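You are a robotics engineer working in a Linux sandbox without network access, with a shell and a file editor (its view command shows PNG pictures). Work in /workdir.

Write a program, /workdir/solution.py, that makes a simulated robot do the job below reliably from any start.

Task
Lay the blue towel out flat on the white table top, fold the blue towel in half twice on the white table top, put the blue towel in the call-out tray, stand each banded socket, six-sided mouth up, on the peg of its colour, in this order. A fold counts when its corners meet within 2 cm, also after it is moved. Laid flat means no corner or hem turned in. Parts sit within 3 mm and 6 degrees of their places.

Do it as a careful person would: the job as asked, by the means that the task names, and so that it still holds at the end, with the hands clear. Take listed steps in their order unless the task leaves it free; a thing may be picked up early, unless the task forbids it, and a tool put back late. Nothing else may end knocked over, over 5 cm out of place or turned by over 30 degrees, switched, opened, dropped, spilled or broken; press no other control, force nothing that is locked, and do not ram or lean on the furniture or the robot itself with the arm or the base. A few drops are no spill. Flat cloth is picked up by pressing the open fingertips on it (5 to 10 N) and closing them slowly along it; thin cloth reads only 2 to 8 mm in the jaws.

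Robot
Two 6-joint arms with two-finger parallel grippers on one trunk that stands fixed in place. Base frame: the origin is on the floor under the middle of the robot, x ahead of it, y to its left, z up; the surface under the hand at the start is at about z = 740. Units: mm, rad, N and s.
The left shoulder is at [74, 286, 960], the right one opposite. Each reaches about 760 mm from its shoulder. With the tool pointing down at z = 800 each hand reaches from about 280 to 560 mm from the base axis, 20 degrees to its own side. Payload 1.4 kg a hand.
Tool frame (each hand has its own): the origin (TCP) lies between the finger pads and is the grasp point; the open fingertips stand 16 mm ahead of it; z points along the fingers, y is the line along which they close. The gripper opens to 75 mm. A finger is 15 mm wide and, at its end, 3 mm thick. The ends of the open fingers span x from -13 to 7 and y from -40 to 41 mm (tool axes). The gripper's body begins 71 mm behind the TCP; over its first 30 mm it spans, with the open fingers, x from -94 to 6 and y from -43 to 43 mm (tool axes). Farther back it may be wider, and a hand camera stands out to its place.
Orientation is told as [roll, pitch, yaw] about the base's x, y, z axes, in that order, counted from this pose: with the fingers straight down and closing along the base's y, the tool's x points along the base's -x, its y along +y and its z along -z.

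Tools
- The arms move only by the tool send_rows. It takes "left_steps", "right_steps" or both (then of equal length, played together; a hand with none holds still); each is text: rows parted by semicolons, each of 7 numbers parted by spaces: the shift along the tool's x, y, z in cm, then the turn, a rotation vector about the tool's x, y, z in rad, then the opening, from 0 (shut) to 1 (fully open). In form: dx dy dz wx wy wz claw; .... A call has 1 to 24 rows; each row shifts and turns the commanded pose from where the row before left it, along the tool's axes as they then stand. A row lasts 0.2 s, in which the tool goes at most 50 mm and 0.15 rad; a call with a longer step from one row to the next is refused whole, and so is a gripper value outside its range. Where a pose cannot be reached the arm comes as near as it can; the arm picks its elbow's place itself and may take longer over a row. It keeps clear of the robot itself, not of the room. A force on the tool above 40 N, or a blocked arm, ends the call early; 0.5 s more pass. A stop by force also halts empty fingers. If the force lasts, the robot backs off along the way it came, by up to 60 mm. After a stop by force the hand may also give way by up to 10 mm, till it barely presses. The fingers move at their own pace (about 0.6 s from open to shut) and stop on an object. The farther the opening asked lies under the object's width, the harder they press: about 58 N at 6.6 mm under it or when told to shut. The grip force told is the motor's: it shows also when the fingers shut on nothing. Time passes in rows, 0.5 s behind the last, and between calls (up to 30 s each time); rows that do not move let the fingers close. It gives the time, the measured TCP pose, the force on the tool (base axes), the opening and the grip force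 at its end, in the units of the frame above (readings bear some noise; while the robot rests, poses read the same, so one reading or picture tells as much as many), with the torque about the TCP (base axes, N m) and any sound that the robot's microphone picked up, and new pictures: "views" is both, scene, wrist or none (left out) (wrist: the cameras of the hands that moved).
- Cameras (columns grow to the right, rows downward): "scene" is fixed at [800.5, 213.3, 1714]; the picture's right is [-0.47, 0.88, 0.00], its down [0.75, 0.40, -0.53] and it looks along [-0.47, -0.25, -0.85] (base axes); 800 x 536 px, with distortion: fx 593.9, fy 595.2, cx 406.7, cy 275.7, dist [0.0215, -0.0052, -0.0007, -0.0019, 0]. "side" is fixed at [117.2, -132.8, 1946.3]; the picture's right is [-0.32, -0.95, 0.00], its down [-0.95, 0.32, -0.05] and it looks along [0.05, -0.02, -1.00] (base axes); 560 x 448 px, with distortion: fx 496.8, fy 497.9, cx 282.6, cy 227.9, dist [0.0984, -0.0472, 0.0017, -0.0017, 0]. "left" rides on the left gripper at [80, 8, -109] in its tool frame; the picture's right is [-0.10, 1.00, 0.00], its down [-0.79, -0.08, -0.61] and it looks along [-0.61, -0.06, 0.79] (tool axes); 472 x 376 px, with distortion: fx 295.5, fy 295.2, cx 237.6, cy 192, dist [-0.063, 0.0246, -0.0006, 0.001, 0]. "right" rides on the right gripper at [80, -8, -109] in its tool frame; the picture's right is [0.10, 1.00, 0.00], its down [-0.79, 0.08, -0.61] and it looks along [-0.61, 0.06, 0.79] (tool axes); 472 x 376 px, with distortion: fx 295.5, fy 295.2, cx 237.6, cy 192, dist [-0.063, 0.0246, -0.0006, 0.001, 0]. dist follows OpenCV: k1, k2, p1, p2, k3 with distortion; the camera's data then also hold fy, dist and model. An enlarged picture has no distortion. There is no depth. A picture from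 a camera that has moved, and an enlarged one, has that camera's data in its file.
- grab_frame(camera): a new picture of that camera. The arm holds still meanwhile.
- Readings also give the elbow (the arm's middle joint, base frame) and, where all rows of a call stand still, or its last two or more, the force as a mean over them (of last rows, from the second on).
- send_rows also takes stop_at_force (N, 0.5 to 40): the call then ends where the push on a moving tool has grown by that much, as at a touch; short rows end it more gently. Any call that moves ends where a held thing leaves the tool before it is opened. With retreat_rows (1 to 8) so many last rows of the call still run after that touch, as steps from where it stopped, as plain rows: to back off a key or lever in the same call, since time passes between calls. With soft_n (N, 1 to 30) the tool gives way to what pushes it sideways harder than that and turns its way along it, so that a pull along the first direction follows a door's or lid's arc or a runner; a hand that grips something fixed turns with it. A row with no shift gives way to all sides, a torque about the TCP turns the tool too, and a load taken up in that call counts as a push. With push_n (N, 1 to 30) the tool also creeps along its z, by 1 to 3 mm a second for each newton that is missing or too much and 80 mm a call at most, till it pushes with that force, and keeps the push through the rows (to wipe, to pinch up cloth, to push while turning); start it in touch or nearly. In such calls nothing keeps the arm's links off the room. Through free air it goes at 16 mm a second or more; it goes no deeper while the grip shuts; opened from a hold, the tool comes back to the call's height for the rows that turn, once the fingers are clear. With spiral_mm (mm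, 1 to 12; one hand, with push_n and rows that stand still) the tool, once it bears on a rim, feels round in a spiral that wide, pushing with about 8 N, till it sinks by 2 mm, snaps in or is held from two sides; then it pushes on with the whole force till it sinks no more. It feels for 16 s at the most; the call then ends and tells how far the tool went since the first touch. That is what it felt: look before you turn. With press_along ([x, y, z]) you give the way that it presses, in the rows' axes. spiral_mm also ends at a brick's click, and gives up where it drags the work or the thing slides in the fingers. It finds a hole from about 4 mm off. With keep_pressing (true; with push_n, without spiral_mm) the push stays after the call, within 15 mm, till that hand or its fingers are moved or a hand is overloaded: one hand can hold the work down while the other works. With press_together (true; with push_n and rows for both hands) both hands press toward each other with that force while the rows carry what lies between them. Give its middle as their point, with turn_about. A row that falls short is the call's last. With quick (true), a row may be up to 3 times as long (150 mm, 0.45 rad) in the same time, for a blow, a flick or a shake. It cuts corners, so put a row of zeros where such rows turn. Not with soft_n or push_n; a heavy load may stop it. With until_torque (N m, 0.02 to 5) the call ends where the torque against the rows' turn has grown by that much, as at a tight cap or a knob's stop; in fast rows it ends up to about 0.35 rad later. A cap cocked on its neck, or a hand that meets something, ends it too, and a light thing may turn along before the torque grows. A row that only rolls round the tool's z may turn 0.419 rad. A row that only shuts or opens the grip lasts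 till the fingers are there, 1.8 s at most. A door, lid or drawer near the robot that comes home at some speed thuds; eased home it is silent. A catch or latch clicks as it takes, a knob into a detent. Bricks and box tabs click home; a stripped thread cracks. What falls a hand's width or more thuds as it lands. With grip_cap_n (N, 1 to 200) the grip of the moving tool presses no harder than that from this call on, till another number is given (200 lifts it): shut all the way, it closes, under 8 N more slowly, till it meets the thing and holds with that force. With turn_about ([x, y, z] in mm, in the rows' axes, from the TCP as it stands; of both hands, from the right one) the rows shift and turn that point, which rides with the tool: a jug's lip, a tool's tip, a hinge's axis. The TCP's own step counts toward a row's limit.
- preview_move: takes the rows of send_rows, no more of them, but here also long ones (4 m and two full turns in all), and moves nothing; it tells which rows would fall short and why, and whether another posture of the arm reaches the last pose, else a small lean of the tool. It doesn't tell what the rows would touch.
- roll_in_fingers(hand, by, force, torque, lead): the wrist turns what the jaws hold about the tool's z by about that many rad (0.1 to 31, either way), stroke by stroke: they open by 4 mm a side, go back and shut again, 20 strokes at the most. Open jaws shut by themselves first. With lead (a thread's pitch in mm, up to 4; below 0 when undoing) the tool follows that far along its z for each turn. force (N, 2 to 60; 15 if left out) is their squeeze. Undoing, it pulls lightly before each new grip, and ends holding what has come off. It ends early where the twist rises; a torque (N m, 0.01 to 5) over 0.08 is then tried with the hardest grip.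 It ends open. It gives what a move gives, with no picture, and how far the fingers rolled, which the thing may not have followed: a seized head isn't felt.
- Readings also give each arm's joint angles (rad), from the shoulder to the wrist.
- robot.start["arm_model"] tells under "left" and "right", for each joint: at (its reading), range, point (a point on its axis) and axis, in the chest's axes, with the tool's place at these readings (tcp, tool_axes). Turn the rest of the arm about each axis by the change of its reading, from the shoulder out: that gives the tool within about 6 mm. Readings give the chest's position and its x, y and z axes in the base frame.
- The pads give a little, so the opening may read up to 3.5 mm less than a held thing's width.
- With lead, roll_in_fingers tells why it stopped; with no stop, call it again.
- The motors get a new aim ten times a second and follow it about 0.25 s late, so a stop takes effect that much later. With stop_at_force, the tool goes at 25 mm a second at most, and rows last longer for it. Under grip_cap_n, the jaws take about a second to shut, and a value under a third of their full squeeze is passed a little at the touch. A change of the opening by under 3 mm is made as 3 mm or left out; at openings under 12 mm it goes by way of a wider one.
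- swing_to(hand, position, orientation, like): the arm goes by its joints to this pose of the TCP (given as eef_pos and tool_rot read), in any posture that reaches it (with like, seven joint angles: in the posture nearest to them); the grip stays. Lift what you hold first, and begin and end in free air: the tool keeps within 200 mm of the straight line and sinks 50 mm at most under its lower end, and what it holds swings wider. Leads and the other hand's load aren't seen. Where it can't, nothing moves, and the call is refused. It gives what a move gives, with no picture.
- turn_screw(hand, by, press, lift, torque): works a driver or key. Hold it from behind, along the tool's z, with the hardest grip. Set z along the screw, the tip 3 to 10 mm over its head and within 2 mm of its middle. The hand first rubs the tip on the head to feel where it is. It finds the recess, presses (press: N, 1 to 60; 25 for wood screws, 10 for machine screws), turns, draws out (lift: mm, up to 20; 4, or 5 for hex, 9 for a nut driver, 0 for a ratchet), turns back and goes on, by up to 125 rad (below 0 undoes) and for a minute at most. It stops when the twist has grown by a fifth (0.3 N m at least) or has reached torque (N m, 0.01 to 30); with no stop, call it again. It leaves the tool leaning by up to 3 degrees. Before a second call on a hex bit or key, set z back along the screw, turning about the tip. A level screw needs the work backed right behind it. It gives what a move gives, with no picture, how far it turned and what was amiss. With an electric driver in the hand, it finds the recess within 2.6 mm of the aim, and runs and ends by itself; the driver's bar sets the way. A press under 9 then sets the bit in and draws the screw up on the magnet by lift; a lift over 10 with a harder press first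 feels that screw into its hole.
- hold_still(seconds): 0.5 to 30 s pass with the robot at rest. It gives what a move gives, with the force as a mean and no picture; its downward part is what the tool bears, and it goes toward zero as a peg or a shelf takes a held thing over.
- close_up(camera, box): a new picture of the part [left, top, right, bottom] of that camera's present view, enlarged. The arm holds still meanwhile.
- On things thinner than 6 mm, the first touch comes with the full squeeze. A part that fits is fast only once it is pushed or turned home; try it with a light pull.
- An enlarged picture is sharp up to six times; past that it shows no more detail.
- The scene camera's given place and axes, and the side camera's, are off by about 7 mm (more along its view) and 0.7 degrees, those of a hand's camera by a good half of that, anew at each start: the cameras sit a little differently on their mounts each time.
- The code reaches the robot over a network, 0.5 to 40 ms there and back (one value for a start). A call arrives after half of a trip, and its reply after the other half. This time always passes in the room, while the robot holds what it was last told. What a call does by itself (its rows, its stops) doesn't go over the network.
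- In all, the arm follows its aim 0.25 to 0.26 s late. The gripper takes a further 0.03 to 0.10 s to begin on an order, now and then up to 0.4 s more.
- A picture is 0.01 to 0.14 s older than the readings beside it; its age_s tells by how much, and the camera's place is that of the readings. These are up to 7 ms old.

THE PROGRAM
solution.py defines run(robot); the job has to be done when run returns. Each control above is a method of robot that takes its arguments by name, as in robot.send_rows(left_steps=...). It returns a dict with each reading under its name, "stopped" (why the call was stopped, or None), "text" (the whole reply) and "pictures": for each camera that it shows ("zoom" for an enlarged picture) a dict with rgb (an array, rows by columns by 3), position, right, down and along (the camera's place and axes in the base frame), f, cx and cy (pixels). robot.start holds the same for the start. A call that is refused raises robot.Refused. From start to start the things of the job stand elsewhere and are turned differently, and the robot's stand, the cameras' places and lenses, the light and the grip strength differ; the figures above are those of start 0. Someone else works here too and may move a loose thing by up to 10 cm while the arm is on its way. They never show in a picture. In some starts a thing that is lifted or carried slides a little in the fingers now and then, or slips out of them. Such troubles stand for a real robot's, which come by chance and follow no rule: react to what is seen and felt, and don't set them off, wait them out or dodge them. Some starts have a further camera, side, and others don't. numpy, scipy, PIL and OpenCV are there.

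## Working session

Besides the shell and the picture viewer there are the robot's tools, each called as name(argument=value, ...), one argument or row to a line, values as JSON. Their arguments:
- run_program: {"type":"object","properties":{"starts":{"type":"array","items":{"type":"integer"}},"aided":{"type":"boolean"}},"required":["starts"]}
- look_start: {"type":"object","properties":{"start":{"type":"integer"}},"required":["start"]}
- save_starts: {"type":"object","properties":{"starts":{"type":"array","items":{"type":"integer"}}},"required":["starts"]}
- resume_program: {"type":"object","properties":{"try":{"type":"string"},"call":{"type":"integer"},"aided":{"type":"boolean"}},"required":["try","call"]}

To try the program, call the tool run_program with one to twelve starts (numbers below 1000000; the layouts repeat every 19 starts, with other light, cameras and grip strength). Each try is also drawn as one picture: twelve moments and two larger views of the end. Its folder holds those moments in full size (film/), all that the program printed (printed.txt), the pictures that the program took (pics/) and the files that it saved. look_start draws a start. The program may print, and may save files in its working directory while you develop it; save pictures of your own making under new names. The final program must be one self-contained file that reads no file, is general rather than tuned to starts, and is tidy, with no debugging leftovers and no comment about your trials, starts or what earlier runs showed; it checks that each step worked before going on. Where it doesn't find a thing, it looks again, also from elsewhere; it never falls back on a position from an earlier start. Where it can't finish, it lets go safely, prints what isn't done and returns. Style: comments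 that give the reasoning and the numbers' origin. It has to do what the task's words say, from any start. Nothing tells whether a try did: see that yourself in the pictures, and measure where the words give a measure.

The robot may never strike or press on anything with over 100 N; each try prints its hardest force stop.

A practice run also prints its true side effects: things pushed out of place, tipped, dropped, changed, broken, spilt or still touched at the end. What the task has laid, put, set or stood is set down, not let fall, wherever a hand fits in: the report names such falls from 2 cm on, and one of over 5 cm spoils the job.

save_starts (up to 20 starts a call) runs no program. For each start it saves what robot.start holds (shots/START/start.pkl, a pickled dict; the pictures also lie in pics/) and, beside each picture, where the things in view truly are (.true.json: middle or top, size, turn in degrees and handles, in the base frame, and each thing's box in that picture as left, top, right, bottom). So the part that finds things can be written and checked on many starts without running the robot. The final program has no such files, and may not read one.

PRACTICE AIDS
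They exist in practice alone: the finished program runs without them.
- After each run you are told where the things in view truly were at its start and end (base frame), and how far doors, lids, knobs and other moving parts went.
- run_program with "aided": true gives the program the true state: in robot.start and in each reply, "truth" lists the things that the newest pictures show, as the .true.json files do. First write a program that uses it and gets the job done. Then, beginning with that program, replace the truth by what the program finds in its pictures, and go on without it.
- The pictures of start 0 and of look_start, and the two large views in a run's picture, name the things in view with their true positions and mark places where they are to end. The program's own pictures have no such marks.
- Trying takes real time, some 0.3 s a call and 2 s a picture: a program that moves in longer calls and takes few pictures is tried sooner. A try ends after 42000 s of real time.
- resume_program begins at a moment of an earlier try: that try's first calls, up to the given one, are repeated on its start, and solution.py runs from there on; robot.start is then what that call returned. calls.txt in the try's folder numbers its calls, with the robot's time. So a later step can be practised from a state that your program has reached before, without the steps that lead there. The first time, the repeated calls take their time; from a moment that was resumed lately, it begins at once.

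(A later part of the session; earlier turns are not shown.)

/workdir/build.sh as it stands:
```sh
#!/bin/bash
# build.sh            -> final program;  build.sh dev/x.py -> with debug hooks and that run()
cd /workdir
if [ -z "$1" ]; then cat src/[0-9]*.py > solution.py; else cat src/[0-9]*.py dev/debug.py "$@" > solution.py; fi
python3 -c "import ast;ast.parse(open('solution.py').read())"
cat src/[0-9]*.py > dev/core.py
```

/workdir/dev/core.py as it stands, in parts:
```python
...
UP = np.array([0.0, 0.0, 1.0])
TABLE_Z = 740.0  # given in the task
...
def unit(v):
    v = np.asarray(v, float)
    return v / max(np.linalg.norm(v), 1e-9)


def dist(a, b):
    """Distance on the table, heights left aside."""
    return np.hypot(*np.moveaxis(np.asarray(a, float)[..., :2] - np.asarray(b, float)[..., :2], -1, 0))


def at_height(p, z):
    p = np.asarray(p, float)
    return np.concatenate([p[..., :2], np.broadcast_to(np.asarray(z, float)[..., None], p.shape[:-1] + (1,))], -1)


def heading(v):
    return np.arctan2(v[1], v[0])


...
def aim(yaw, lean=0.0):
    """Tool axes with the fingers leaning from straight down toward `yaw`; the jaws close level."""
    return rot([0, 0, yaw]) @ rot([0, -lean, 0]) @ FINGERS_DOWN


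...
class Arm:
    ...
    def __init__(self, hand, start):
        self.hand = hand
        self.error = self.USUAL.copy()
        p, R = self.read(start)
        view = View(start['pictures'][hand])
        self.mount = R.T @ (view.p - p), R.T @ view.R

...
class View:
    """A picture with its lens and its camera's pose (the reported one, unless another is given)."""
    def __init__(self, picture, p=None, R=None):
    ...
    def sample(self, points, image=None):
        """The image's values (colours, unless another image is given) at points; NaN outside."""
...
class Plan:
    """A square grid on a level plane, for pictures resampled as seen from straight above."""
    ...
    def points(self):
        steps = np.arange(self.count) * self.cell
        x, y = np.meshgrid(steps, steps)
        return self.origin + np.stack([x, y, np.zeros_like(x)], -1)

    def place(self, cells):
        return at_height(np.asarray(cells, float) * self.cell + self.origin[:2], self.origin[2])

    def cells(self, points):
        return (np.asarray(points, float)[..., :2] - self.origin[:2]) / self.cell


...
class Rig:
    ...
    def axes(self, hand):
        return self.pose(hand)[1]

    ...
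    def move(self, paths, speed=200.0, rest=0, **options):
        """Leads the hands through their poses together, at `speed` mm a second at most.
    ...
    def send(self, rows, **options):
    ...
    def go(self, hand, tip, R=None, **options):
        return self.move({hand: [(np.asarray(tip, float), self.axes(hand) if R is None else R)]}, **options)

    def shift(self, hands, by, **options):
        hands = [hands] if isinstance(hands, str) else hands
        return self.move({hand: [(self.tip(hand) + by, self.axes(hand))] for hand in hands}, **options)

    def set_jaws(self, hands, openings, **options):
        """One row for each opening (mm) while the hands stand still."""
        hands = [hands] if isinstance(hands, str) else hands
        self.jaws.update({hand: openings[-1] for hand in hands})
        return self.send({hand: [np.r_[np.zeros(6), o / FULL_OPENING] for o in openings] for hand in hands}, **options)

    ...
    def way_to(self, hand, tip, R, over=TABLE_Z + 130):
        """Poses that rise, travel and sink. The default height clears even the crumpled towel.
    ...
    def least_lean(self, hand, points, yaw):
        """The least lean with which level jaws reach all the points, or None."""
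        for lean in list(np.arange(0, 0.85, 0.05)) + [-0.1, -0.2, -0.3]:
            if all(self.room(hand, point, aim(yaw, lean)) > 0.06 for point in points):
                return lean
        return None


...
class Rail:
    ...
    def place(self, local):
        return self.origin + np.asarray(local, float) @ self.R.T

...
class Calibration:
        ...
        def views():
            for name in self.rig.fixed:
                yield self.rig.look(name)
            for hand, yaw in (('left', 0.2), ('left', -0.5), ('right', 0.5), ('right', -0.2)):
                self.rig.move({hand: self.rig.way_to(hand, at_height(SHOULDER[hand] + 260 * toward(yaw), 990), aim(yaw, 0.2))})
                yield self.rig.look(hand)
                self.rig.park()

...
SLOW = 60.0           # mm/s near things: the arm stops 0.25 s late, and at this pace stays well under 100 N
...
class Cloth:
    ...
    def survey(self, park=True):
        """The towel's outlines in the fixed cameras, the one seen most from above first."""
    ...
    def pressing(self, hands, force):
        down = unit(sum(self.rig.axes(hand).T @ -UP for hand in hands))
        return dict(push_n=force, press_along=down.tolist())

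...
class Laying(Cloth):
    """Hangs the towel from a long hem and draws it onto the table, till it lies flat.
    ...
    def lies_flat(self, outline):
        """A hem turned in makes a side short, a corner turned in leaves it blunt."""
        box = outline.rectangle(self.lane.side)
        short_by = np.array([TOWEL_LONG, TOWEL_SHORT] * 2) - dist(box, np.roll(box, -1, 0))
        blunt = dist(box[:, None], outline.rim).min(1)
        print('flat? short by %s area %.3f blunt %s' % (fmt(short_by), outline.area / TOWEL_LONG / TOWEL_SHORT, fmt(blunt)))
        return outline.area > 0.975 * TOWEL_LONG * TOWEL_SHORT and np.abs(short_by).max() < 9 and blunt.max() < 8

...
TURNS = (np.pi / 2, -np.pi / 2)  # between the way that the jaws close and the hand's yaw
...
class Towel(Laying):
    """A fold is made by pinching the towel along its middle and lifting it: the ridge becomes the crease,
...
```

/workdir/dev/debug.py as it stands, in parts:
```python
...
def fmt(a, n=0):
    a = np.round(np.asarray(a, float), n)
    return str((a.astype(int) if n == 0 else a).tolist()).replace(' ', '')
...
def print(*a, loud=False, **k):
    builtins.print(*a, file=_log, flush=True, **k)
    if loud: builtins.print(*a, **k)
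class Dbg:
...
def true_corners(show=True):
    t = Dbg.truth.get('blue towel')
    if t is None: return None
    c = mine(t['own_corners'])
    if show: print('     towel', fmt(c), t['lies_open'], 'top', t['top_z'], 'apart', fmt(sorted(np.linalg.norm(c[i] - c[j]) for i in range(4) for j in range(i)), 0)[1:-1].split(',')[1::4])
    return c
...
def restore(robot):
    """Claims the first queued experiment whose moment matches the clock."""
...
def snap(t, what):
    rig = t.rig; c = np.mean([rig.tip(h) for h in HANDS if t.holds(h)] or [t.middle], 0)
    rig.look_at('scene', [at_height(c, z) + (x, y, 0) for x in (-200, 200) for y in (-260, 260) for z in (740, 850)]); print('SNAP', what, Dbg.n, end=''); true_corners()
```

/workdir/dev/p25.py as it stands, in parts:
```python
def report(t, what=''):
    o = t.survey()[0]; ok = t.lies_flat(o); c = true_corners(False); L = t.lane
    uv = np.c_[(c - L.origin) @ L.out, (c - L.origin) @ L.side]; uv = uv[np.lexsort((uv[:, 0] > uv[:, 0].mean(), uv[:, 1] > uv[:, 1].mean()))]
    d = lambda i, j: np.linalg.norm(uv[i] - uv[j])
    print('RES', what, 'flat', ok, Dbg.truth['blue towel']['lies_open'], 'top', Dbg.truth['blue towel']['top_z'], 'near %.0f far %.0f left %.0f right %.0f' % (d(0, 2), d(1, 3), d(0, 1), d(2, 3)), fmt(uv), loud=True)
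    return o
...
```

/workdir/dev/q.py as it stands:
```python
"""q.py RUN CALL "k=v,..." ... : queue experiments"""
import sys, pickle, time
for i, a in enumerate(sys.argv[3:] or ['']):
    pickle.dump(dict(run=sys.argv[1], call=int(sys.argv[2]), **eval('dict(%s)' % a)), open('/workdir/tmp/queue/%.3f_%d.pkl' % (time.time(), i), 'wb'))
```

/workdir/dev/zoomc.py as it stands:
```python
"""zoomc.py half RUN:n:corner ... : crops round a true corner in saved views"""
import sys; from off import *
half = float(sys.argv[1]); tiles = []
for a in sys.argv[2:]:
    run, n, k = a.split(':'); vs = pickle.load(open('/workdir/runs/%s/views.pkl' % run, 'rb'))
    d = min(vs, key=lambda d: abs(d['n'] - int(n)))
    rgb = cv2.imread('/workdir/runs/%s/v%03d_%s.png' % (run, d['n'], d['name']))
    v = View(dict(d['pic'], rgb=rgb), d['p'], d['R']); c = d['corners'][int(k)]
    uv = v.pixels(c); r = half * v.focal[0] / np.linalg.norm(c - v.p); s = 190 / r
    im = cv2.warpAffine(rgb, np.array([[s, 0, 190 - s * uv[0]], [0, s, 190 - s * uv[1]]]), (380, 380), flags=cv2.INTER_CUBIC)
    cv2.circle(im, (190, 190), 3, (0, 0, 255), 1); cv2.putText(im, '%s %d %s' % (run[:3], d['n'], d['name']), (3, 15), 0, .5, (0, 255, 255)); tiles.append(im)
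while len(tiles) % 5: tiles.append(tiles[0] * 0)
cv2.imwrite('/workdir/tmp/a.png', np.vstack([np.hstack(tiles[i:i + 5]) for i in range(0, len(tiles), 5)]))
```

View /workdir/tmp/a.png

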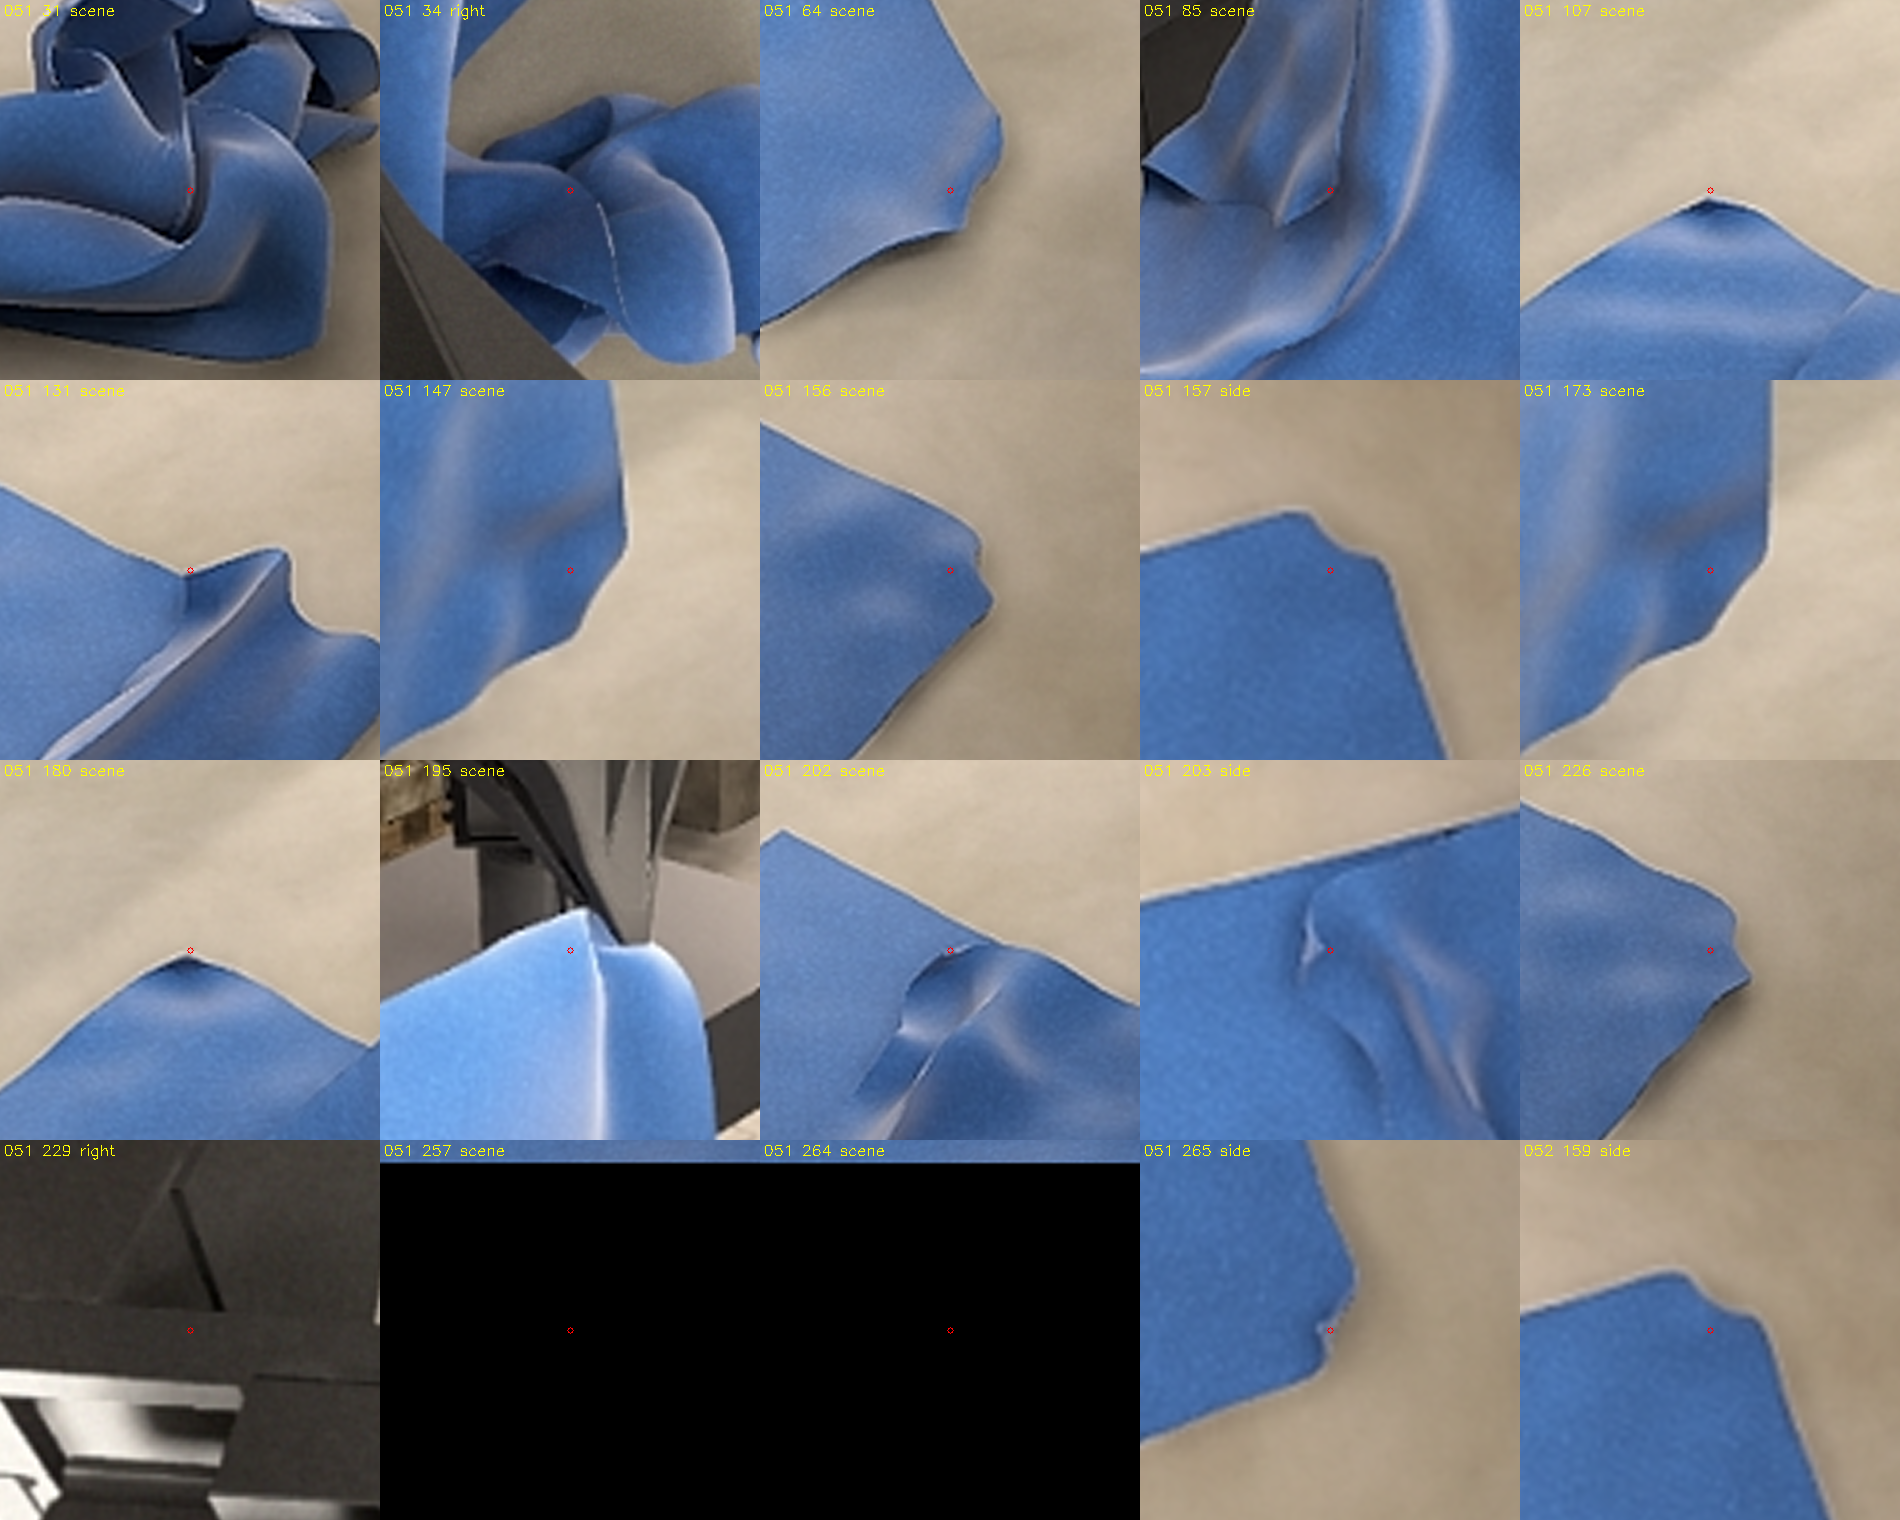

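```bash
cd /workdir && for s in 3 5 7 11 12 14 17 18; do echo "== $s"; grep -A1 '^survey' runs/051_start$s/log.txt | grep -E 'survey|towel' | paste - - | awk '{print $3, $6, $7, $9}' | awk '$3>0.55' ; done; grep -A1 '^survey' runs/020_start11/log.txt | grep towel
```

```text
== 3
== 5
90 [[337,-702,741],[428,-646,742],[507,-260,741],[277,-298,741]] 0.7 776.0
115 [[430,-633,743],[344,-647,741],[269,-242,743],[403,-271,743]] 0.7 778.0
139 [[337,-706,741],[451,-692,749],[412,-263,743],[304,-273,741]] 0.64 773.0
162 [[211,-694,741],[463,-683,755],[451,-253,741],[169,-307,741]] 0.86 775.0
== 7
215 [[207,-601,746],[351,-635,741],[453,-235,741],[230,-180,774]] 0.7 791.0
== 11
64 [[232,12,790],[416,-156,741],[238,-513,741],[410,-318,741]] 0.6 799.0
196 [[379,-1,776],[300,-43,766],[315,-447,741],[445,-368,744]] 0.59 778.0
220 [[280,16,747],[389,2,758],[425,-406,743],[319,-403,751]] 0.62 776.0
246 [[204,14,746],[495,30,741],[530,-399,744],[269,-375,741]] 0.94 759.0
269 [[407,10,741],[285,-37,758],[360,-459,741],[439,-382,742]] 0.59 776.0
== 12
86 [[235,21,919],[265,-107,787],[374,-328,741],[523,-75,741]] 0.59 971.0
132 [[297,18,741],[405,3,760],[400,-403,744],[301,-414,741]] 0.6 777.0
157 [[213,10,741],[490,-15,741],[494,-431,742],[198,-413,741]] 0.97 760.0
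181 [[407,9,742],[314,-12,757],[300,-430,741],[402,-421,743]] 0.58 761.0
203 [[307,20,741],[401,-15,758],[393,-422,742],[294,-412,741]] 0.64 764.0
227 [[212,8,741],[489,-20,741],[494,-436,742],[200,-406,741]] 0.95 760.0
258 [[150,-460,740],[423,-445,757],[414,-26,741],[251,-52,797]] 0.79 850.0
265 [[150,-461,739],[423,-445,757],[414,-26,741],[248,-54,741]] 0.84 764.0
== 14
135 [[281,76,741],[273,-188,743],[383,-331,741],[456,-45,748]] 0.59 779.0
197 [[445,-9,753],[282,-12,741],[281,-442,741],[438,-426,751]] 0.61 763.0
222 [[503,19,747],[212,21,741],[207,-414,741],[454,-376,741]] 1.0 753.0
245 [[288,2,741],[410,5,743],[414,-426,743],[309,-417,763]] 0.63 778.0
269 [[411,5,743],[285,-7,741],[314,-441,741],[371,-404,742]] 0.62 774.0
== 17
100 [[309,-560,741],[447,-552,752],[423,-125,746],[291,-136,741]] 0.61 759.0
107 [[309,-560,741],[447,-552,752],[423,-125,746],[291,-136,741]] 0.61 759.0
114 [[309,-560,741],[447,-552,752],[423,-125,746],[291,-136,741]] 0.61 759.0
146 [[456,-558,743],[323,-557,741],[312,-131,743],[454,-129,743]] 0.62 761.0
173 [[528,-570,741],[235,-576,741],[220,-146,741],[513,-137,741]] 0.99 747.0
180 [[528,-570,741],[235,-576,741],[220,-146,741],[513,-137,741]] 0.99 747.0
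187 [[528,-570,741],[235,-576,741],[220,-146,741],[513,-137,741]] 0.99 747.0
194 [[528,-570,741],[235,-576,741],[220,-146,741],[513,-137,741]] 0.99 747.0
201 [[528,-570,741],[235,-576,741],[220,-146,741],[513,-137,741]] 0.99 747.0
208 [[528,-570,741],[235,-576,741],[220,-146,741],[513,-137,741]] 0.99 747.0
215 [[528,-570,741],[235,-576,741],[220,-146,741],[513,-137,741]] 0.99 747.0
222 [[528,-570,741],[235,-576,741],[220,-146,741],[513,-137,741]] 0.99 747.0
229 [[528,-570,741],[235,-576,741],[220,-146,741],[513,-137,741]] 0.99 747.0
236 [[528,-570,741],[235,-576,741],[220,-146,741],[513,-137,741]] 0.99 747.0
243 [[528,-570,741],[235,-576,741],[220,-146,741],[513,-137,741]] 0.99 747.0
250 [[528,-570,741],[235,-576,741],[220,-146,741],[513,-137,741]] 0.99 747.0
257 [[528,-570,741],[235,-576,741],[220,-146,741],[513,-137,741]] 0.99 747.0
264 [[528,-570,741],[235,-576,741],[220,-146,741],[513,-137,741]] 0.99 747.0
271 [[528,-570,741],[235,-576,741],[220,-146,741],[513,-137,741]] 0.99 747.0
278 [[528,-570,741],[235,-576,741],[220,-146,741],[513,-137,741]] 0.99 747.0
285 [[528,-570,741],[235,-576,741],[220,-146,741],[513,-137,741]] 0.99 747.0
292 [[528,-570,741],[235,-576,741],[220,-146,741],[513,-137,741]] 0.99 747.0
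299 [[528,-570,741],[235,-576,741],[220,-146,741],[513,-137,741]] 0.99 747.0
306 [[528,-570,741],[235,-576,741],[220,-146,741],[513,-137,741]] 0.99 747.0
313 [[528,-570,741],[235,-576,741],[220,-146,741],[513,-137,741]] 0.99 747.0
320 [[528,-570,741],[235,-576,741],[220,-146,741],[513,-137,741]] 0.99 747.0
327 [[528,-570,741],[235,-576,741],[220,-146,741],[513,-137,741]] 0.99 747.0
334 [[528,-570,741],[235,-576,741],[220,-146,741],[513,-137,741]] 0.99 747.0
341 [[528,-570,741],[235,-576,741],[220,-146,741],[513,-137,741]] 0.99 747.0
348 [[528,-570,741],[235,-576,741],[220,-146,741],[513,-137,741]] 0.99 747.0
355 [[528,-570,741],[235,-576,741],[220,-146,741],[513,-137,741]] 0.99 747.0
362 [[528,-570,741],[235,-576,741],[220,-146,741],[513,-137,741]] 0.99 747.0
369 [[528,-570,741],[235,-576,741],[220,-146,741],[513,-137,741]] 0.99 747.0
376 [[528,-570,741],[235,-576,741],[220,-146,741],[513,-137,741]] 0.99 747.0
383 [[528,-570,741],[235,-576,741],[220,-146,741],[513,-137,741]] 0.99 747.0
390 [[528,-570,741],[235,-576,741],[220,-146,741],[513,-137,741]] 0.99 747.0
397 [[528,-570,741],[235,-576,741],[220,-146,741],[513,-137,741]] 0.99 747.0
404 [[528,-570,741],[235,-576,741],[220,-146,741],[513,-137,741]] 0.99 747.0
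411 [[528,-570,741],[235,-576,741],[220,-146,741],[513,-137,741]] 0.99 747.0
418 [[528,-570,741],[235,-576,741],[220,-146,741],[513,-137,741]] 0.99 747.0
425 [[528,-570,741],[235,-576,741],[220,-146,741],[513,-137,741]] 0.99 747.0
432 [[528,-570,741],[235,-576,741],[220,-146,741],[513,-137,741]] 0.99 747.0
439 [[528,-570,741],[235,-576,741],[220,-146,741],[513,-137,741]] 0.99 747.0
446 [[528,-570,741],[235,-576,741],[220,-146,741],[513,-137,741]] 0.99 747.0
453 [[528,-570,741],[235,-576,741],[220,-146,741],[513,-137,741]] 0.99 747.0
460 [[528,-570,741],[235,-576,741],[220,-146,741],[513,-137,741]] 0.99 747.0
467 [[528,-570,741],[235,-576,741],[220,-146,741],[513,-137,741]] 0.99 747.0
474 [[528,-570,741],[235,-576,741],[220,-146,741],[513,-137,741]] 0.99 747.0
481 [[528,-570,741],[235,-576,741],[220,-146,741],[513,-137,741]] 0.99 747.0
488 [[528,-570,741],[235,-576,741],[220,-146,741],[513,-137,741]] 0.99 747.0
495 [[528,-570,741],[235,-576,741],[220,-146,741],[513,-137,741]] 0.99 747.0
502 [[528,-570,741],[235,-576,741],[220,-146,741],[513,-137,741]] 0.99 747.0
509 [[528,-570,741],[235,-576,741],[220,-146,741],[513,-137,741]] 0.99 747.0
516 [[528,-570,741],[235,-576,741],[220,-146,741],[513,-137,741]] 0.99 747.0
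523 [[528,-570,741],[235,-576,741],[220,-146,741],[513,-137,741]] 0.99 747.0
530 [[528,-570,741],[235,-576,741],[220,-146,741],[513,-137,741]] 0.99 747.0
537 [[528,-570,741],[235,-576,741],[220,-146,741],[513,-137,741]] 0.99 747.0
544 [[528,-570,741],[235,-576,741],[220,-146,741],[513,-137,741]] 0.99 747.0
551 [[528,-570,741],[235,-576,741],[220,-146,741],[513,-137,741]] 0.99 747.0
558 [[528,-570,741],[235,-576,741],[220,-146,741],[513,-137,741]] 0.99 747.0
565 [[528,-570,741],[235,-576,741],[220,-146,741],[513,-137,741]] 0.99 747.0
572 [[528,-570,741],[235,-576,741],[220,-146,741],[513,-137,741]] 0.99 747.0
579 [[528,-570,741],[235,-576,741],[220,-146,741],[513,-137,741]] 0.99 747.0
586 [[528,-570,741],[235,-576,741],[220,-146,741],[513,-137,741]] 0.99 747.0
593 [[528,-570,741],[235,-576,741],[220,-146,741],[513,-137,741]] 0.99 747.0
600 [[528,-570,741],[235,-576,741],[220,-146,741],[513,-137,741]] 0.99 747.0
607 [[528,-570,741],[235,-576,741],[220,-146,741],[513,-137,741]] 0.99 747.0
614 [[528,-570,741],[235,-576,741],[220,-146,741],[513,-137,741]] 0.99 747.0
621 [[528,-570,741],[235,-576,741],[220,-146,741],[513,-137,741]] 0.99 747.0
628 [[528,-570,741],[235,-576,741],[220,-146,741],[513,-137,741]] 0.99 747.0
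635 [[528,-570,741],[235,-576,741],[220,-146,741],[513,-137,741]] 0.99 747.0
642 [[528,-570,741],[235,-576,741],[220,-146,741],[513,-137,741]] 0.99 747.0
649 [[528,-570,741],[235,-576,741],[220,-146,741],[513,-137,741]] 0.99 747.0
656 [[528,-570,741],[235,-576,741],[220,-146,741],[513,-137,741]] 0.99 747.0
== 18
102 [[332,-461,741],[489,-405,746],[392,2,767],[283,-32,741]] 0.57 785.0
126 [[289,-422,741],[531,-389,741],[487,44,741],[205,-3,741]] 0.91 759.0
150 [[449,-436,742],[338,-441,741],[299,-13,741],[413,-9,744]] 0.58 776.0
174 [[549,-391,746],[263,-421,741],[211,5,741],[484,41,741]] 0.97 755.0
196 [[318,-429,741],[411,-377,742],[404,4,744],[292,3,741]] 0.69 779.0
220 [[257,-415,741],[521,-411,741],[514,25,742],[218,3,741]] 0.95 760.0
264 [[232,17,751],[433,-173,741],[239,-385,741],[436,-332,741]] 0.59 779.0
297 [[275,-72,779],[255,-148,754],[433,-282,741],[491,9,741]] 0.58 782.0
     towel [[491,-14,741],[304,0,741],[264,-428,741],[551,-416,742]] 0.83 top 774.0
     towel [[487,29,741],[195,9,741],[225,-426,741],[521,-400,741]] 1.0 top 747.0
     towel [[390,2,743],[384,4,741],[413,-433,741],[392,-430,743]] 0.51 top 762.0
     towel [[396,-239,741],[390,-252,741],[413,-261,741],[403,-264,742]] 0.27 top 767.0
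```

```bash
cd /workdir/dev && cat > tops.py <<'EOF'
"""tops.py [-hHALF] RUN:n ... : top view of the towel in saved views, contrast raised; true corners marked"""
import sys; from off import *
args = sys.argv[1:]; half = 290; cols = 4; size = 480
while args[0][0] == '-':
    a = args.pop(0)
    if a[1] == 'h': half = float(a[2:])
    if a[1] == 'c': cols = int(a[2:])
    if a[1] == 's': size = int(a[2:])
tiles = []
for a in args:
    run, n = a.split(':'); vs = pickle.load(open('/workdir/runs/%s/views.pkl' % run, 'rb'))
    d = [d for d in vs if d['name'] == 'scene'][-1] if n == 'e' else min(vs, key=lambda d: abs(d['n'] - int(n)))
    rgb = cv2.imread('/workdir/runs/%s/v%03d_%s.png' % (run, d['n'], d['name']))
    v = View(dict(d['pic'], rgb=rgb), d['p'], d['R']); c = d['corners']
    plan = Plan(at_height((c.max(0) + c.min(0)) / 2, 742), half, 2 * half / size)
    im = np.nan_to_num(v.sample(plan.points()))[:size, :size]
    im = np.clip(im + 1.5 * (im - cv2.GaussianBlur(im, (0, 0), 8)), 0, 255).astype(np.uint8)
    for k, p in enumerate(plan.cells(c)): cv2.circle(im, tuple(int(x) for x in p), 3, (0, 0, 255), 1)
    im = np.ascontiguousarray(im[::-1, ::-1].transpose(1, 0, 2))
    cv2.putText(im, '%s %d %s' % (run, d['n'], d['name']), (3, 15), 0, .5, (0, 0, 255)); tiles.append(im)
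while len(tiles) % cols: tiles.append(tiles[0] * 0)
cv2.imwrite('/workdir/tmp/a.png', np.vstack([np.hstack(tiles[i:i + cols]) for i in range(0, len(tiles), cols)]))
EOF
python3 tops.py 051_start5:161 051_start11:245 051_start12:156 051_start14:221 051_start18:125 051_start18:173 051_start18:219 051_start17:172
```

```text
(no output)
```

View /workdir/tmp/a.png

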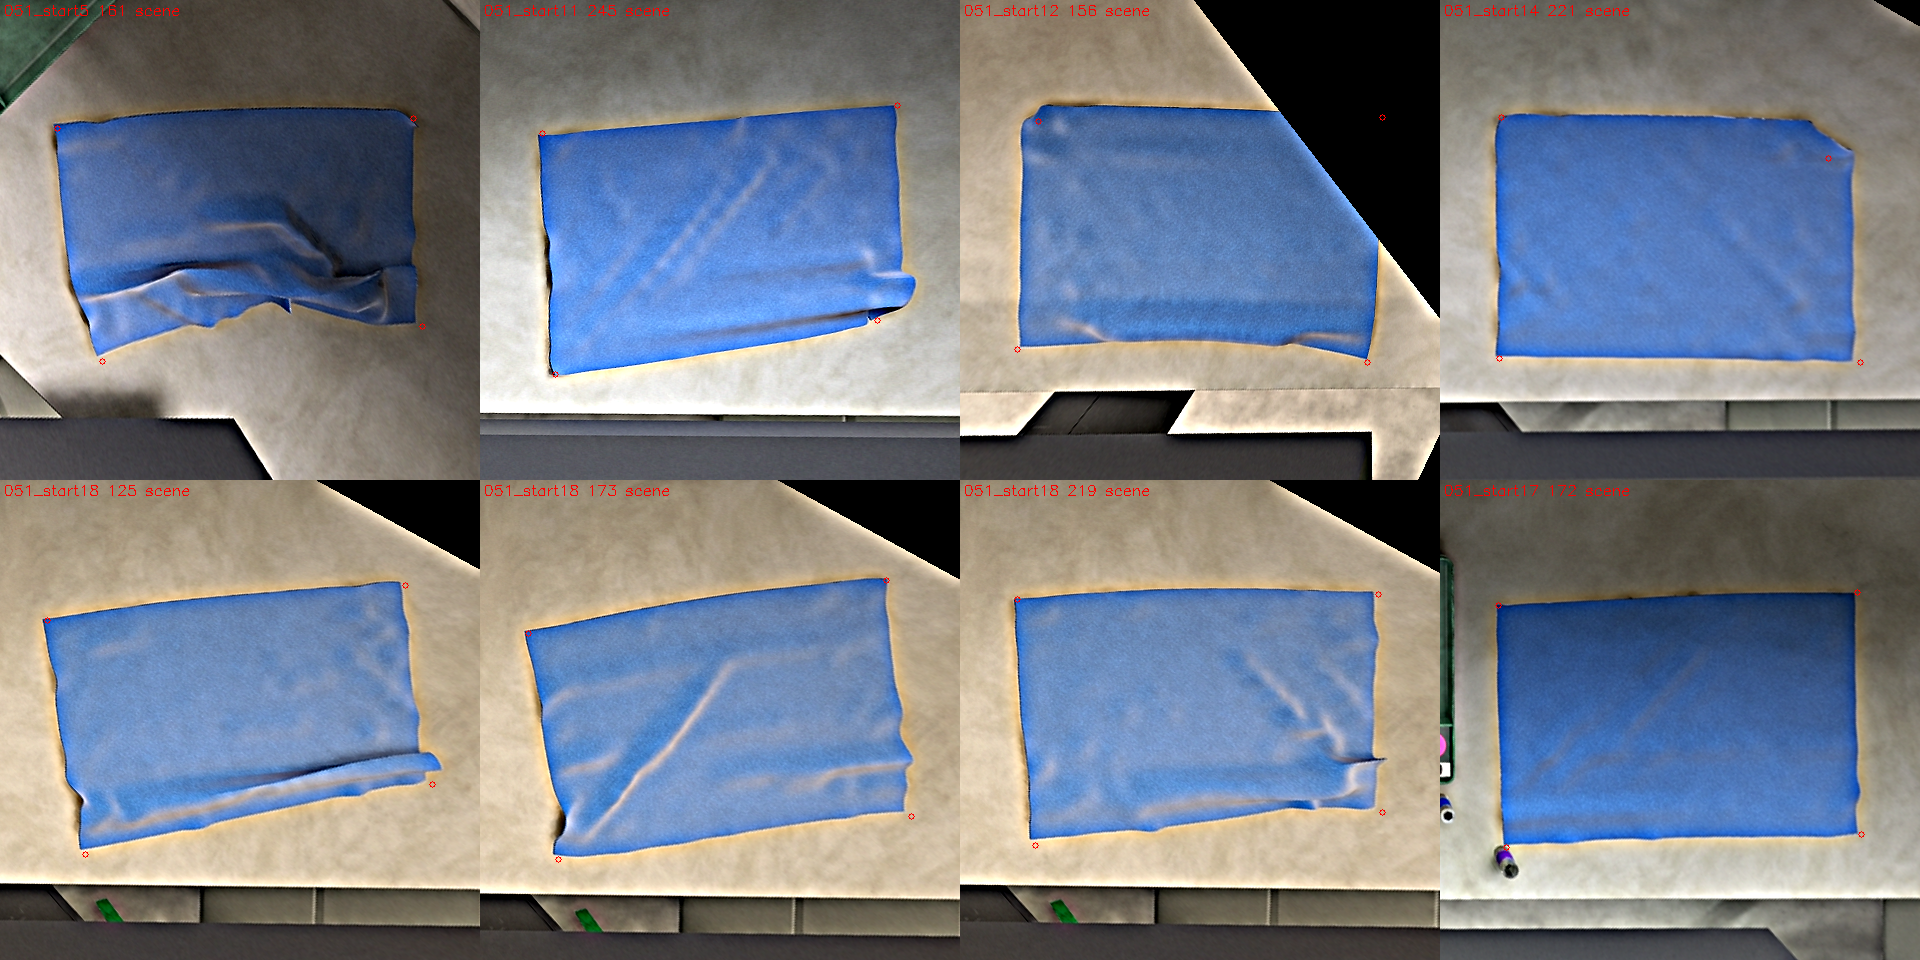

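```bash
cd /workdir
cat > dev/p26.py <<'EOF'
def report(t, what='', park=True):
    if park: o = t.survey()[0]; ok = t.lies_flat(o)
    else: o = ok = None; snap(t, what)
    c = true_corners(False); L = t.lane
    uv = np.c_[(c - L.origin) @ L.out, (c - L.origin) @ L.side, c[:, 2] - 741]; uv = uv[np.lexsort((uv[:, 0] > uv[:, 0].mean(), uv[:, 1] > uv[:, 1].mean()))]
    d = lambda i, j: np.linalg.norm(uv[i] - uv[j])
    print('RES', what, 'flat', ok, Dbg.truth['blue towel']['lies_open'], 'top', Dbg.truth['blue towel']['top_z'], 'near %.0f far %.0f left %.0f right %.0f' % (d(0, 2), d(1, 3), d(0, 1), d(2, 3)), fmt(uv), loud=True)
    return o
def wipe(t, hand, points, force, opening=0.0, step=10.0):
    rig = t.rig; way = unit(points[1] - points[0]); best = None
    for turn in TURNS:
        lean = rig.least_lean(hand, points, heading(way) + turn)
        if lean is not None and (best is None or abs(lean) < best[0]): best = abs(lean), aim(heading(way) + turn, lean)
    R = best[1]; rig.jaws[hand] = opening
    rig.move({hand: rig.way_to(hand, at_height(points[0], TABLE_Z + 45), R)}, speed=240)
    for z in (16, 9): rig.go(hand, at_height(points[0], TABLE_Z + z), R, speed=SLOW)
    press = t.pressing([hand], force); rig.set_jaws(hand, [opening] * 8, **press)
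    for a, b in zip(points, points[1:]):
        n = int(dist(a, b) / step) + 1
        rig.send({hand: [np.r_[rig.axes(hand).T @ at_height(b - a, 0) / n / 10, 0, 0, 0, opening / 75]] * n}, **press)
        report(t, 'wiped', False)
    rig.shift(hand, UP * 60, speed=120)
def run(robot):
    rig, shop, q = restore(robot); t = Towel.__new__(Towel); Laying.__init__(t, shop); lane = t.lane
    t.middle = true_corners(False).mean(0)
    for hand, pts, force in q['wipes']:
        wipe(t, hand, [lane.place(*p) for p in pts], force, q.get('o', 0.0))
    report(t)
EOF
./build.sh dev/p26.py && tail -3 runs/052_start12/calls.txt && python3 dev/q.py 052_start12 159 "wipes=[('right',[(298,13),(270,41),(240,71)],6)]" "wipes=[('right',[(298,13),(270,41),(240,71)],18)]"
```

```text
157 305.6 s send_rows
158 305.6 s close_up
159 305.7 s close_up
```

resume_program(
  try="052_start12",
  call=159,
  aided=true,
)

```text
start 12: the program ran to its end; ended at 330 s after 14 calls; force stops 0; side effects: none; picture: runs/055_start12/film.png
truly, at the start (base frame, mm): blue towel middle [446.0, -2.0, 765.0], its own corners [[441.0, 145.0, 741.0], [458.0, 29.0, 741.0], [435.0, -140.0, 743.0], [379.0, 11.0, 741.0]], 20% lying open; white table top top [500.0, -170.0, 740.0], turned 90.0 degrees; call-out tray top [479.0, 380.0, 744.0], turned -90.0 degrees; red banded socket middle [198.0, 245.0, 755.0], turned -116.0 degrees; blue banded socket middle [268.0, 368.0, 755.0], turned 98.0 degrees; green banded socket middle [260.0, 501.0, 755.0], turned -94.0 degrees; yellow banded socket middle [227.0, 341.0, 755.0], turned -7.0 degrees; purple banded socket middle [256.0, 294.0, 755.0], turned -161.0 degrees; orange banded socket middle [275.0, 412.0, 755.0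], turned 100.0 degrees; white banded socket middle [226.0, 136.0, 755.0], turned -1.0 degrees; black banded socket middle [210.0, 528.0, 755.0], turned 87.0 degrees; pink banded socket middle [220.0, 445.0, 755.0], turned -68.0 degrees; call-out tray middle [445.0, 380.0, 754.0], turned -90.0 degrees
truly, at the end (base frame, mm): blue towel middle [358.0, -210.0, 743.0], its own corners [[215.0, 12.0, 741.0], [470.0, -53.0, 741.0], [497.0, -431.0, 742.0], [201.0, -413.0, 741.0]], 93% lying open; white table top top [500.0, -170.0, 740.0], turned 90.0 degrees; call-out tray top [479.0, 380.0, 744.0], turned -90.0 degrees; red banded socket middle [198.0, 245.0, 755.0], turned -116.0 degrees; blue banded socket middle [268.0, 368.0, 755.0], turned 98.0 degrees; green banded socket middle [260.0, 501.0, 755.0], turned -94.0 degrees; yellow banded socket middle [227.0, 341.0, 755.0], turned -7.0 degrees; purple banded socket middle [256.0, 294.0, 755.0], turned -161.0 degrees; orange banded socket middle [275.0, 412.0, 755.0], turned 100.0 degrees; white banded socket middle [226.0, 136.0, 755.0], turned -1.0 degrees; black banded socket middle [210.0, 528.0, 755.0], turned 87.0 degrees; pink banded socket middle [220.0, 445.0, 755.0], turned -68.0 degrees; guide plate middle [276.0, 725.0, 748.0], turned -90.0 degrees; rocker arm middle [254.0, 803.0, 745.0], turned -90.0 degrees; rocker arm middle [254.0, 855.0, 745.0], turned -90.0 degrees; folded orange t-shirt middle [371.0, -739.0, 769.0], turned -89.0 degrees
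EXP {'run': '052_start12', 'call': 159, 'wipes': [('right', [(298, 13), (270, 41), (240, 71)], 6)]}
RES wiped flat None 0.95 top 759.0 near 425 far 401 left 267 right 297 [[19,-11,0],[284,28,-1],[10,414,0],[306,428,1]]
RES wiped flat None 0.91 top 762.0 near 425 far 376 left 246 right 297 [[19,-11,0],[256,56,-1],[10,414,0],[306,428,1]]
RES  flat False 0.93 top 759.0 near 425 far 379 left 263 right 297 [[19,-11,0],[275,51,0],[10,414,0],[306,428,1]]
```

resume_program(
  try="052_start12",
  call=159,
  aided=true,
)

```text
start 12: the program ran to its end; ended at 330 s after 14 calls; force stops 0; side effects: none; picture: runs/056_start12/film.png
truly, at the start (base frame, mm): blue towel middle [446.0, -2.0, 765.0], its own corners [[441.0, 145.0, 741.0], [458.0, 29.0, 741.0], [435.0, -140.0, 743.0], [379.0, 11.0, 741.0]], 20% lying open; white table top top [500.0, -170.0, 740.0], turned 90.0 degrees; call-out tray top [479.0, 380.0, 744.0], turned -90.0 degrees; red banded socket middle [198.0, 245.0, 755.0], turned -116.0 degrees; blue banded socket middle [268.0, 368.0, 755.0], turned 98.0 degrees; green banded socket middle [260.0, 501.0, 755.0], turned -94.0 degrees; yellow banded socket middle [227.0, 341.0, 755.0], turned -7.0 degrees; purple banded socket middle [256.0, 294.0, 755.0], turned -161.0 degrees; orange banded socket middle [275.0, 412.0, 755.0], turned 100.0 degrees; white banded socket middle [226.0, 136.0, 755.0], turned -1.0 degrees; black banded socket middle [210.0, 528.0, 755.0], turned 87.0 degrees; pink banded socket middle [220.0, 445.0, 755.0], turned -68.0 degrees; call-out tray middle [445.0, 380.0, 754.0], turned -90.0 degrees
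truly, at the end (base frame, mm): blue towel middle [359.0, -209.0, 742.0], its own corners [[217.0, 12.0, 741.0], [477.0, -45.0, 741.0], [497.0, -431.0, 742.0], [201.0, -413.0, 741.0]], 95% lying open; white table top top [500.0, -170.0, 740.0], turned 90.0 degrees; call-out tray top [479.0, 380.0, 744.0], turned -90.0 degrees; red banded socket middle [198.0, 245.0, 755.0], turned -116.0 degrees; blue banded socket middle [268.0, 368.0, 755.0], turned 98.0 degrees; green banded socket middle [260.0, 501.0, 755.0], turned -94.0 degrees; yellow banded socket middle [227.0, 341.0, 755.0], turned -7.0 degrees; purple banded socket middle [256.0, 294.0, 755.0], turned -161.0 degrees; orange banded socket middle [275.0, 412.0, 755.0], turned 100.0 degrees; white banded socket middle [226.0, 136.0, 755.0], turned -1.0 degrees; black banded socket middle [210.0, 528.0, 755.0], turned 87.0 degrees; pink banded socket middle [220.0, 445.0, 755.0], turned -68.0 degrees; guide plate middle [276.0, 725.0, 748.0], turned -90.0 degrees; rocker arm middle [254.0, 803.0, 745.0], turned -90.0 degrees; rocker arm middle [254.0, 855.0, 745.0], turned -90.0 degrees; folded orange t-shirt middle [371.0, -739.0, 769.0], turned -89.0 degrees
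EXP {'run': '052_start12', 'call': 159, 'wipes': [('right', [(298, 13), (270, 41), (240, 71)], 18)]}
RES wiped flat None 0.96 top 759.0 near 425 far 413 left 279 right 297 [[19,-11,0],[297,15,-1],[10,414,0],[306,428,1]]
RES wiped flat None 0.94 top 763.0 near 425 far 388 left 263 right 297 [[20,-11,0],[278,42,-1],[10,414,0],[306,428,1]]
RES  flat False 0.95 top 759.0 near 425 far 387 left 266 right 297 [[21,-11,0],[282,43,0],[10,414,0],[306,428,1]]
```

```bash
cd /workdir/dev && grep -E '^  #' ../runs/055_start12/log.txt | cut -c1-120 | head -12; python3 tops.py -c2 055_start12:e 056_start12:e
```

```text
  #160 t311 r24 r [435,-301,909] F[5,0,1] o0.0 g46 
  #161 t314 r12 r [492,-13,789] F[2,1,1] o0.0 g46 
  #162 t315 r3 r [493,-12,757] F[6,4,-1] o0.0 g46 
  #163 t316 r1 r [493,-14,748] F[2,1,0] o0.0 g46 
  #164 t318 r8 r [493,-14,734] F[1,1,8] o0.0 g46 
  #165 t319 r4 r [478,-32,735] F[5,4,7] o0.0 g46 
  #167 t321 r5 r [450,-60,735] F[4,3,8] o0.0 g47 
  #169 t322 r3 r [436,-69,786] F[-3,-2,-1] o0.0 g45 
  #170 t327 r24 r [263,-509,927] F[4,-5,0] o75.0 g0 
  #171 t330 r12 r [52,-558,949] F[0,4,-1] o75.0 g0 
```

View /workdir/tmp/a.png

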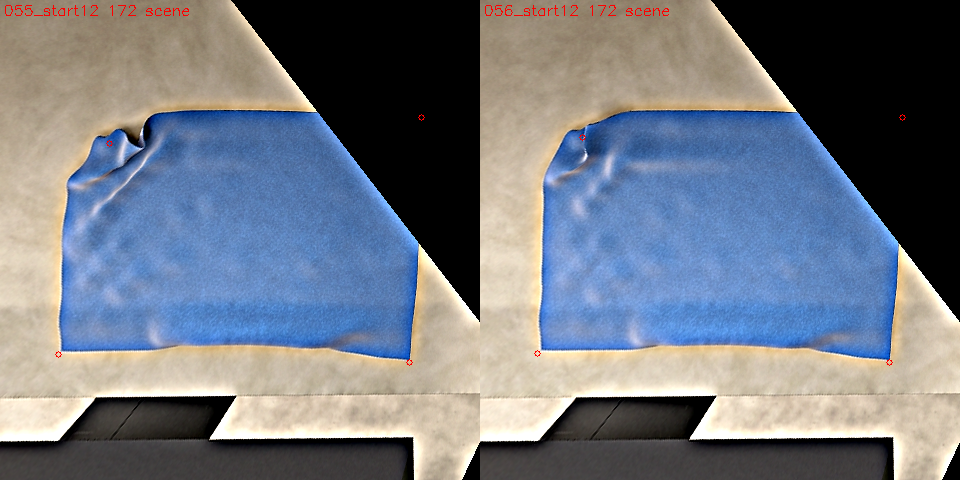

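```bash
cd /workdir; for a in "18 11[5-9]|#12[0-2]" "18 16[3-9]|#170" "18 209|#21[0-6]" "11 23[5-9]|#24[0-2]"; do set -- $a; echo "== $1"; grep -E "^  #($(echo $2 | sed 's/#//g')) " runs/051_start$1/log.txt | cut -c1-125; done
```

```text
== 18
  #115 t247 r10 l [342,-14,1046] F[2,-3,1] o2.4 g56 | r [346,-422,1044] F[-4,1,-4] o2.4 g56 
  #117 t252 r24 l [371,-13,824] F[-2,1,1] o2.2 g56 | r [370,-418,828] F[4,-2,-1] o2.4 g55 
  #118 t254 r3 l [313,-11,794] F[3,-4,-1] o2.2 g56 | r [306,-417,795] F[4,-2,-1] o2.4 g56 
  #119 t255 r4 l [319,-17,751] F[-3,2,2] o2.2 g56 | r [321,-420,750] F[-4,0,1] o2.4 g56 
  #120 t257 r6 l [319,-19,741] F[3,-3,7] o2.2 g56 | r [322,-420,741] F[-2,0,1] o2.4 g56 
  #121 t260 r13 l [250,-16,741] F[4,-2,8] o55.9 g0 | r [290,-421,735] F[10,0,11] o54.5 g0 
  #122 t261 r3 l [245,-17,795] F[0,0,-3] o56.2 g0 | r [259,-414,788] F[0,0,-3] o55.6 g0 
== 18
  #163 t354 r10 l [344,-16,1045] F[-5,3,-5] o2.4 g56 | r [344,-413,1047] F[-1,0,-2] o2.4 g56 
  #165 t360 r24 l [367,-13,825] F[-5,4,0] o2.4 g56 | r [369,-415,824] F[5,-1,-1] o2.4 g56 
  #166 t361 r3 l [309,-14,793] F[4,-4,-1] o2.4 g56 | r [310,-411,793] F[3,-2,0] o2.4 g56 
  #167 t362 r4 l [319,-14,753] F[-2,3,2] o2.4 g56 | r [320,-416,751] F[-3,1,2] o2.4 g56 
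  #168 t364 r6 l [318,-14,741] F[-1,1,2] o2.4 g56 | r [321,-416,742] F[-1,1,1] o2.4 g56 
  #169 t367 r13 l [248,-13,740] F[4,-3,7] o56.2 g0 | r [268,-410,735] F[4,1,18] o55.6 g0 
  #170 t368 r3 l [245,-14,797] F[0,0,-3] o56.4 g0 | r [254,-409,790] F[-1,-1,-1] o56.2 g0 
== 18
  #209 t462 r10 l [344,-13,1046] F[-2,0,-2] o2.4 g56 | r [345,-417,1047] F[-5,2,-4] o2.4 g56 
  #211 t468 r24 l [370,-18,824] F[-6,6,0] o2.4 g56 | r [368,-421,823] F[2,0,1] o2.4 g56 
  #212 t469 r3 l [308,-17,792] F[3,-4,0] o2.4 g55 | r [307,-422,793] F[4,-2,-2] o2.4 g56 
  #213 t470 r4 l [322,-14,752] F[0,0,2] o2.4 g56 | r [320,-420,749] F[0,0,1] o2.4 g56 
  #214 t472 r6 l [323,-16,745] F[0,0,4] o2.4 g56 | r [320,-420,740] F[-1,1,2] o2.4 g56 
  #215 t475 r13 l [249,-13,741] F[4,-2,6] o55.4 g0 | r [266,-413,736] F[4,-2,16] o55.4 g0 
  #216 t476 r3 l [245,-15,795] F[-1,0,-1] o55.6 g0 | r [252,-411,789] F[2,-2,-1] o55.9 g0 
== 11
  #235 t470 r12 r [344,-431,1053] F[-2,4,-3] o2.4 g54 
  #237 t475 r24 l [367,-13,822] F[1,-2,1] o2.4 g54 | r [369,-421,823] F[6,0,-2] o2.4 g54 
  #238 t476 r3 l [308,-14,790] F[4,-7,-1] o2.4 g54 | r [310,-421,793] F[4,0,-1] o2.4 g54 
  #239 t478 r4 l [318,-11,752] F[-2,0,3] o2.4 g54 | r [319,-417,750] F[-2,3,2] o2.4 g54 
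  #240 t479 r6 l [319,-12,741] F[0,-2,3] o2.4 g54 | r [319,-417,741] F[0,3,3] o2.4 g54 
  #241 t482 r13 l [247,1,741] F[4,-2,11] o55.4 g0 | r [290,-426,739] F[10,1,9] o55.2 g0 
  #242 t484 r3 l [243,-3,795] F[3,-4,-2] o55.7 g0 | r [260,-422,790] F[0,-1,-1] o56.1 g0 
```

```bash
cd /workdir && python3 dev/q.py 054_start12 159 "wipes=[('right',[(42,383),(0,410)],2),('left',[(40,2),(-5,-15)],2)]" "wipes=[('right',[(42,383),(0,410)],4),('left',[(40,2),(-5,-15)],4)],o=12"
```

```text
(no output)
```

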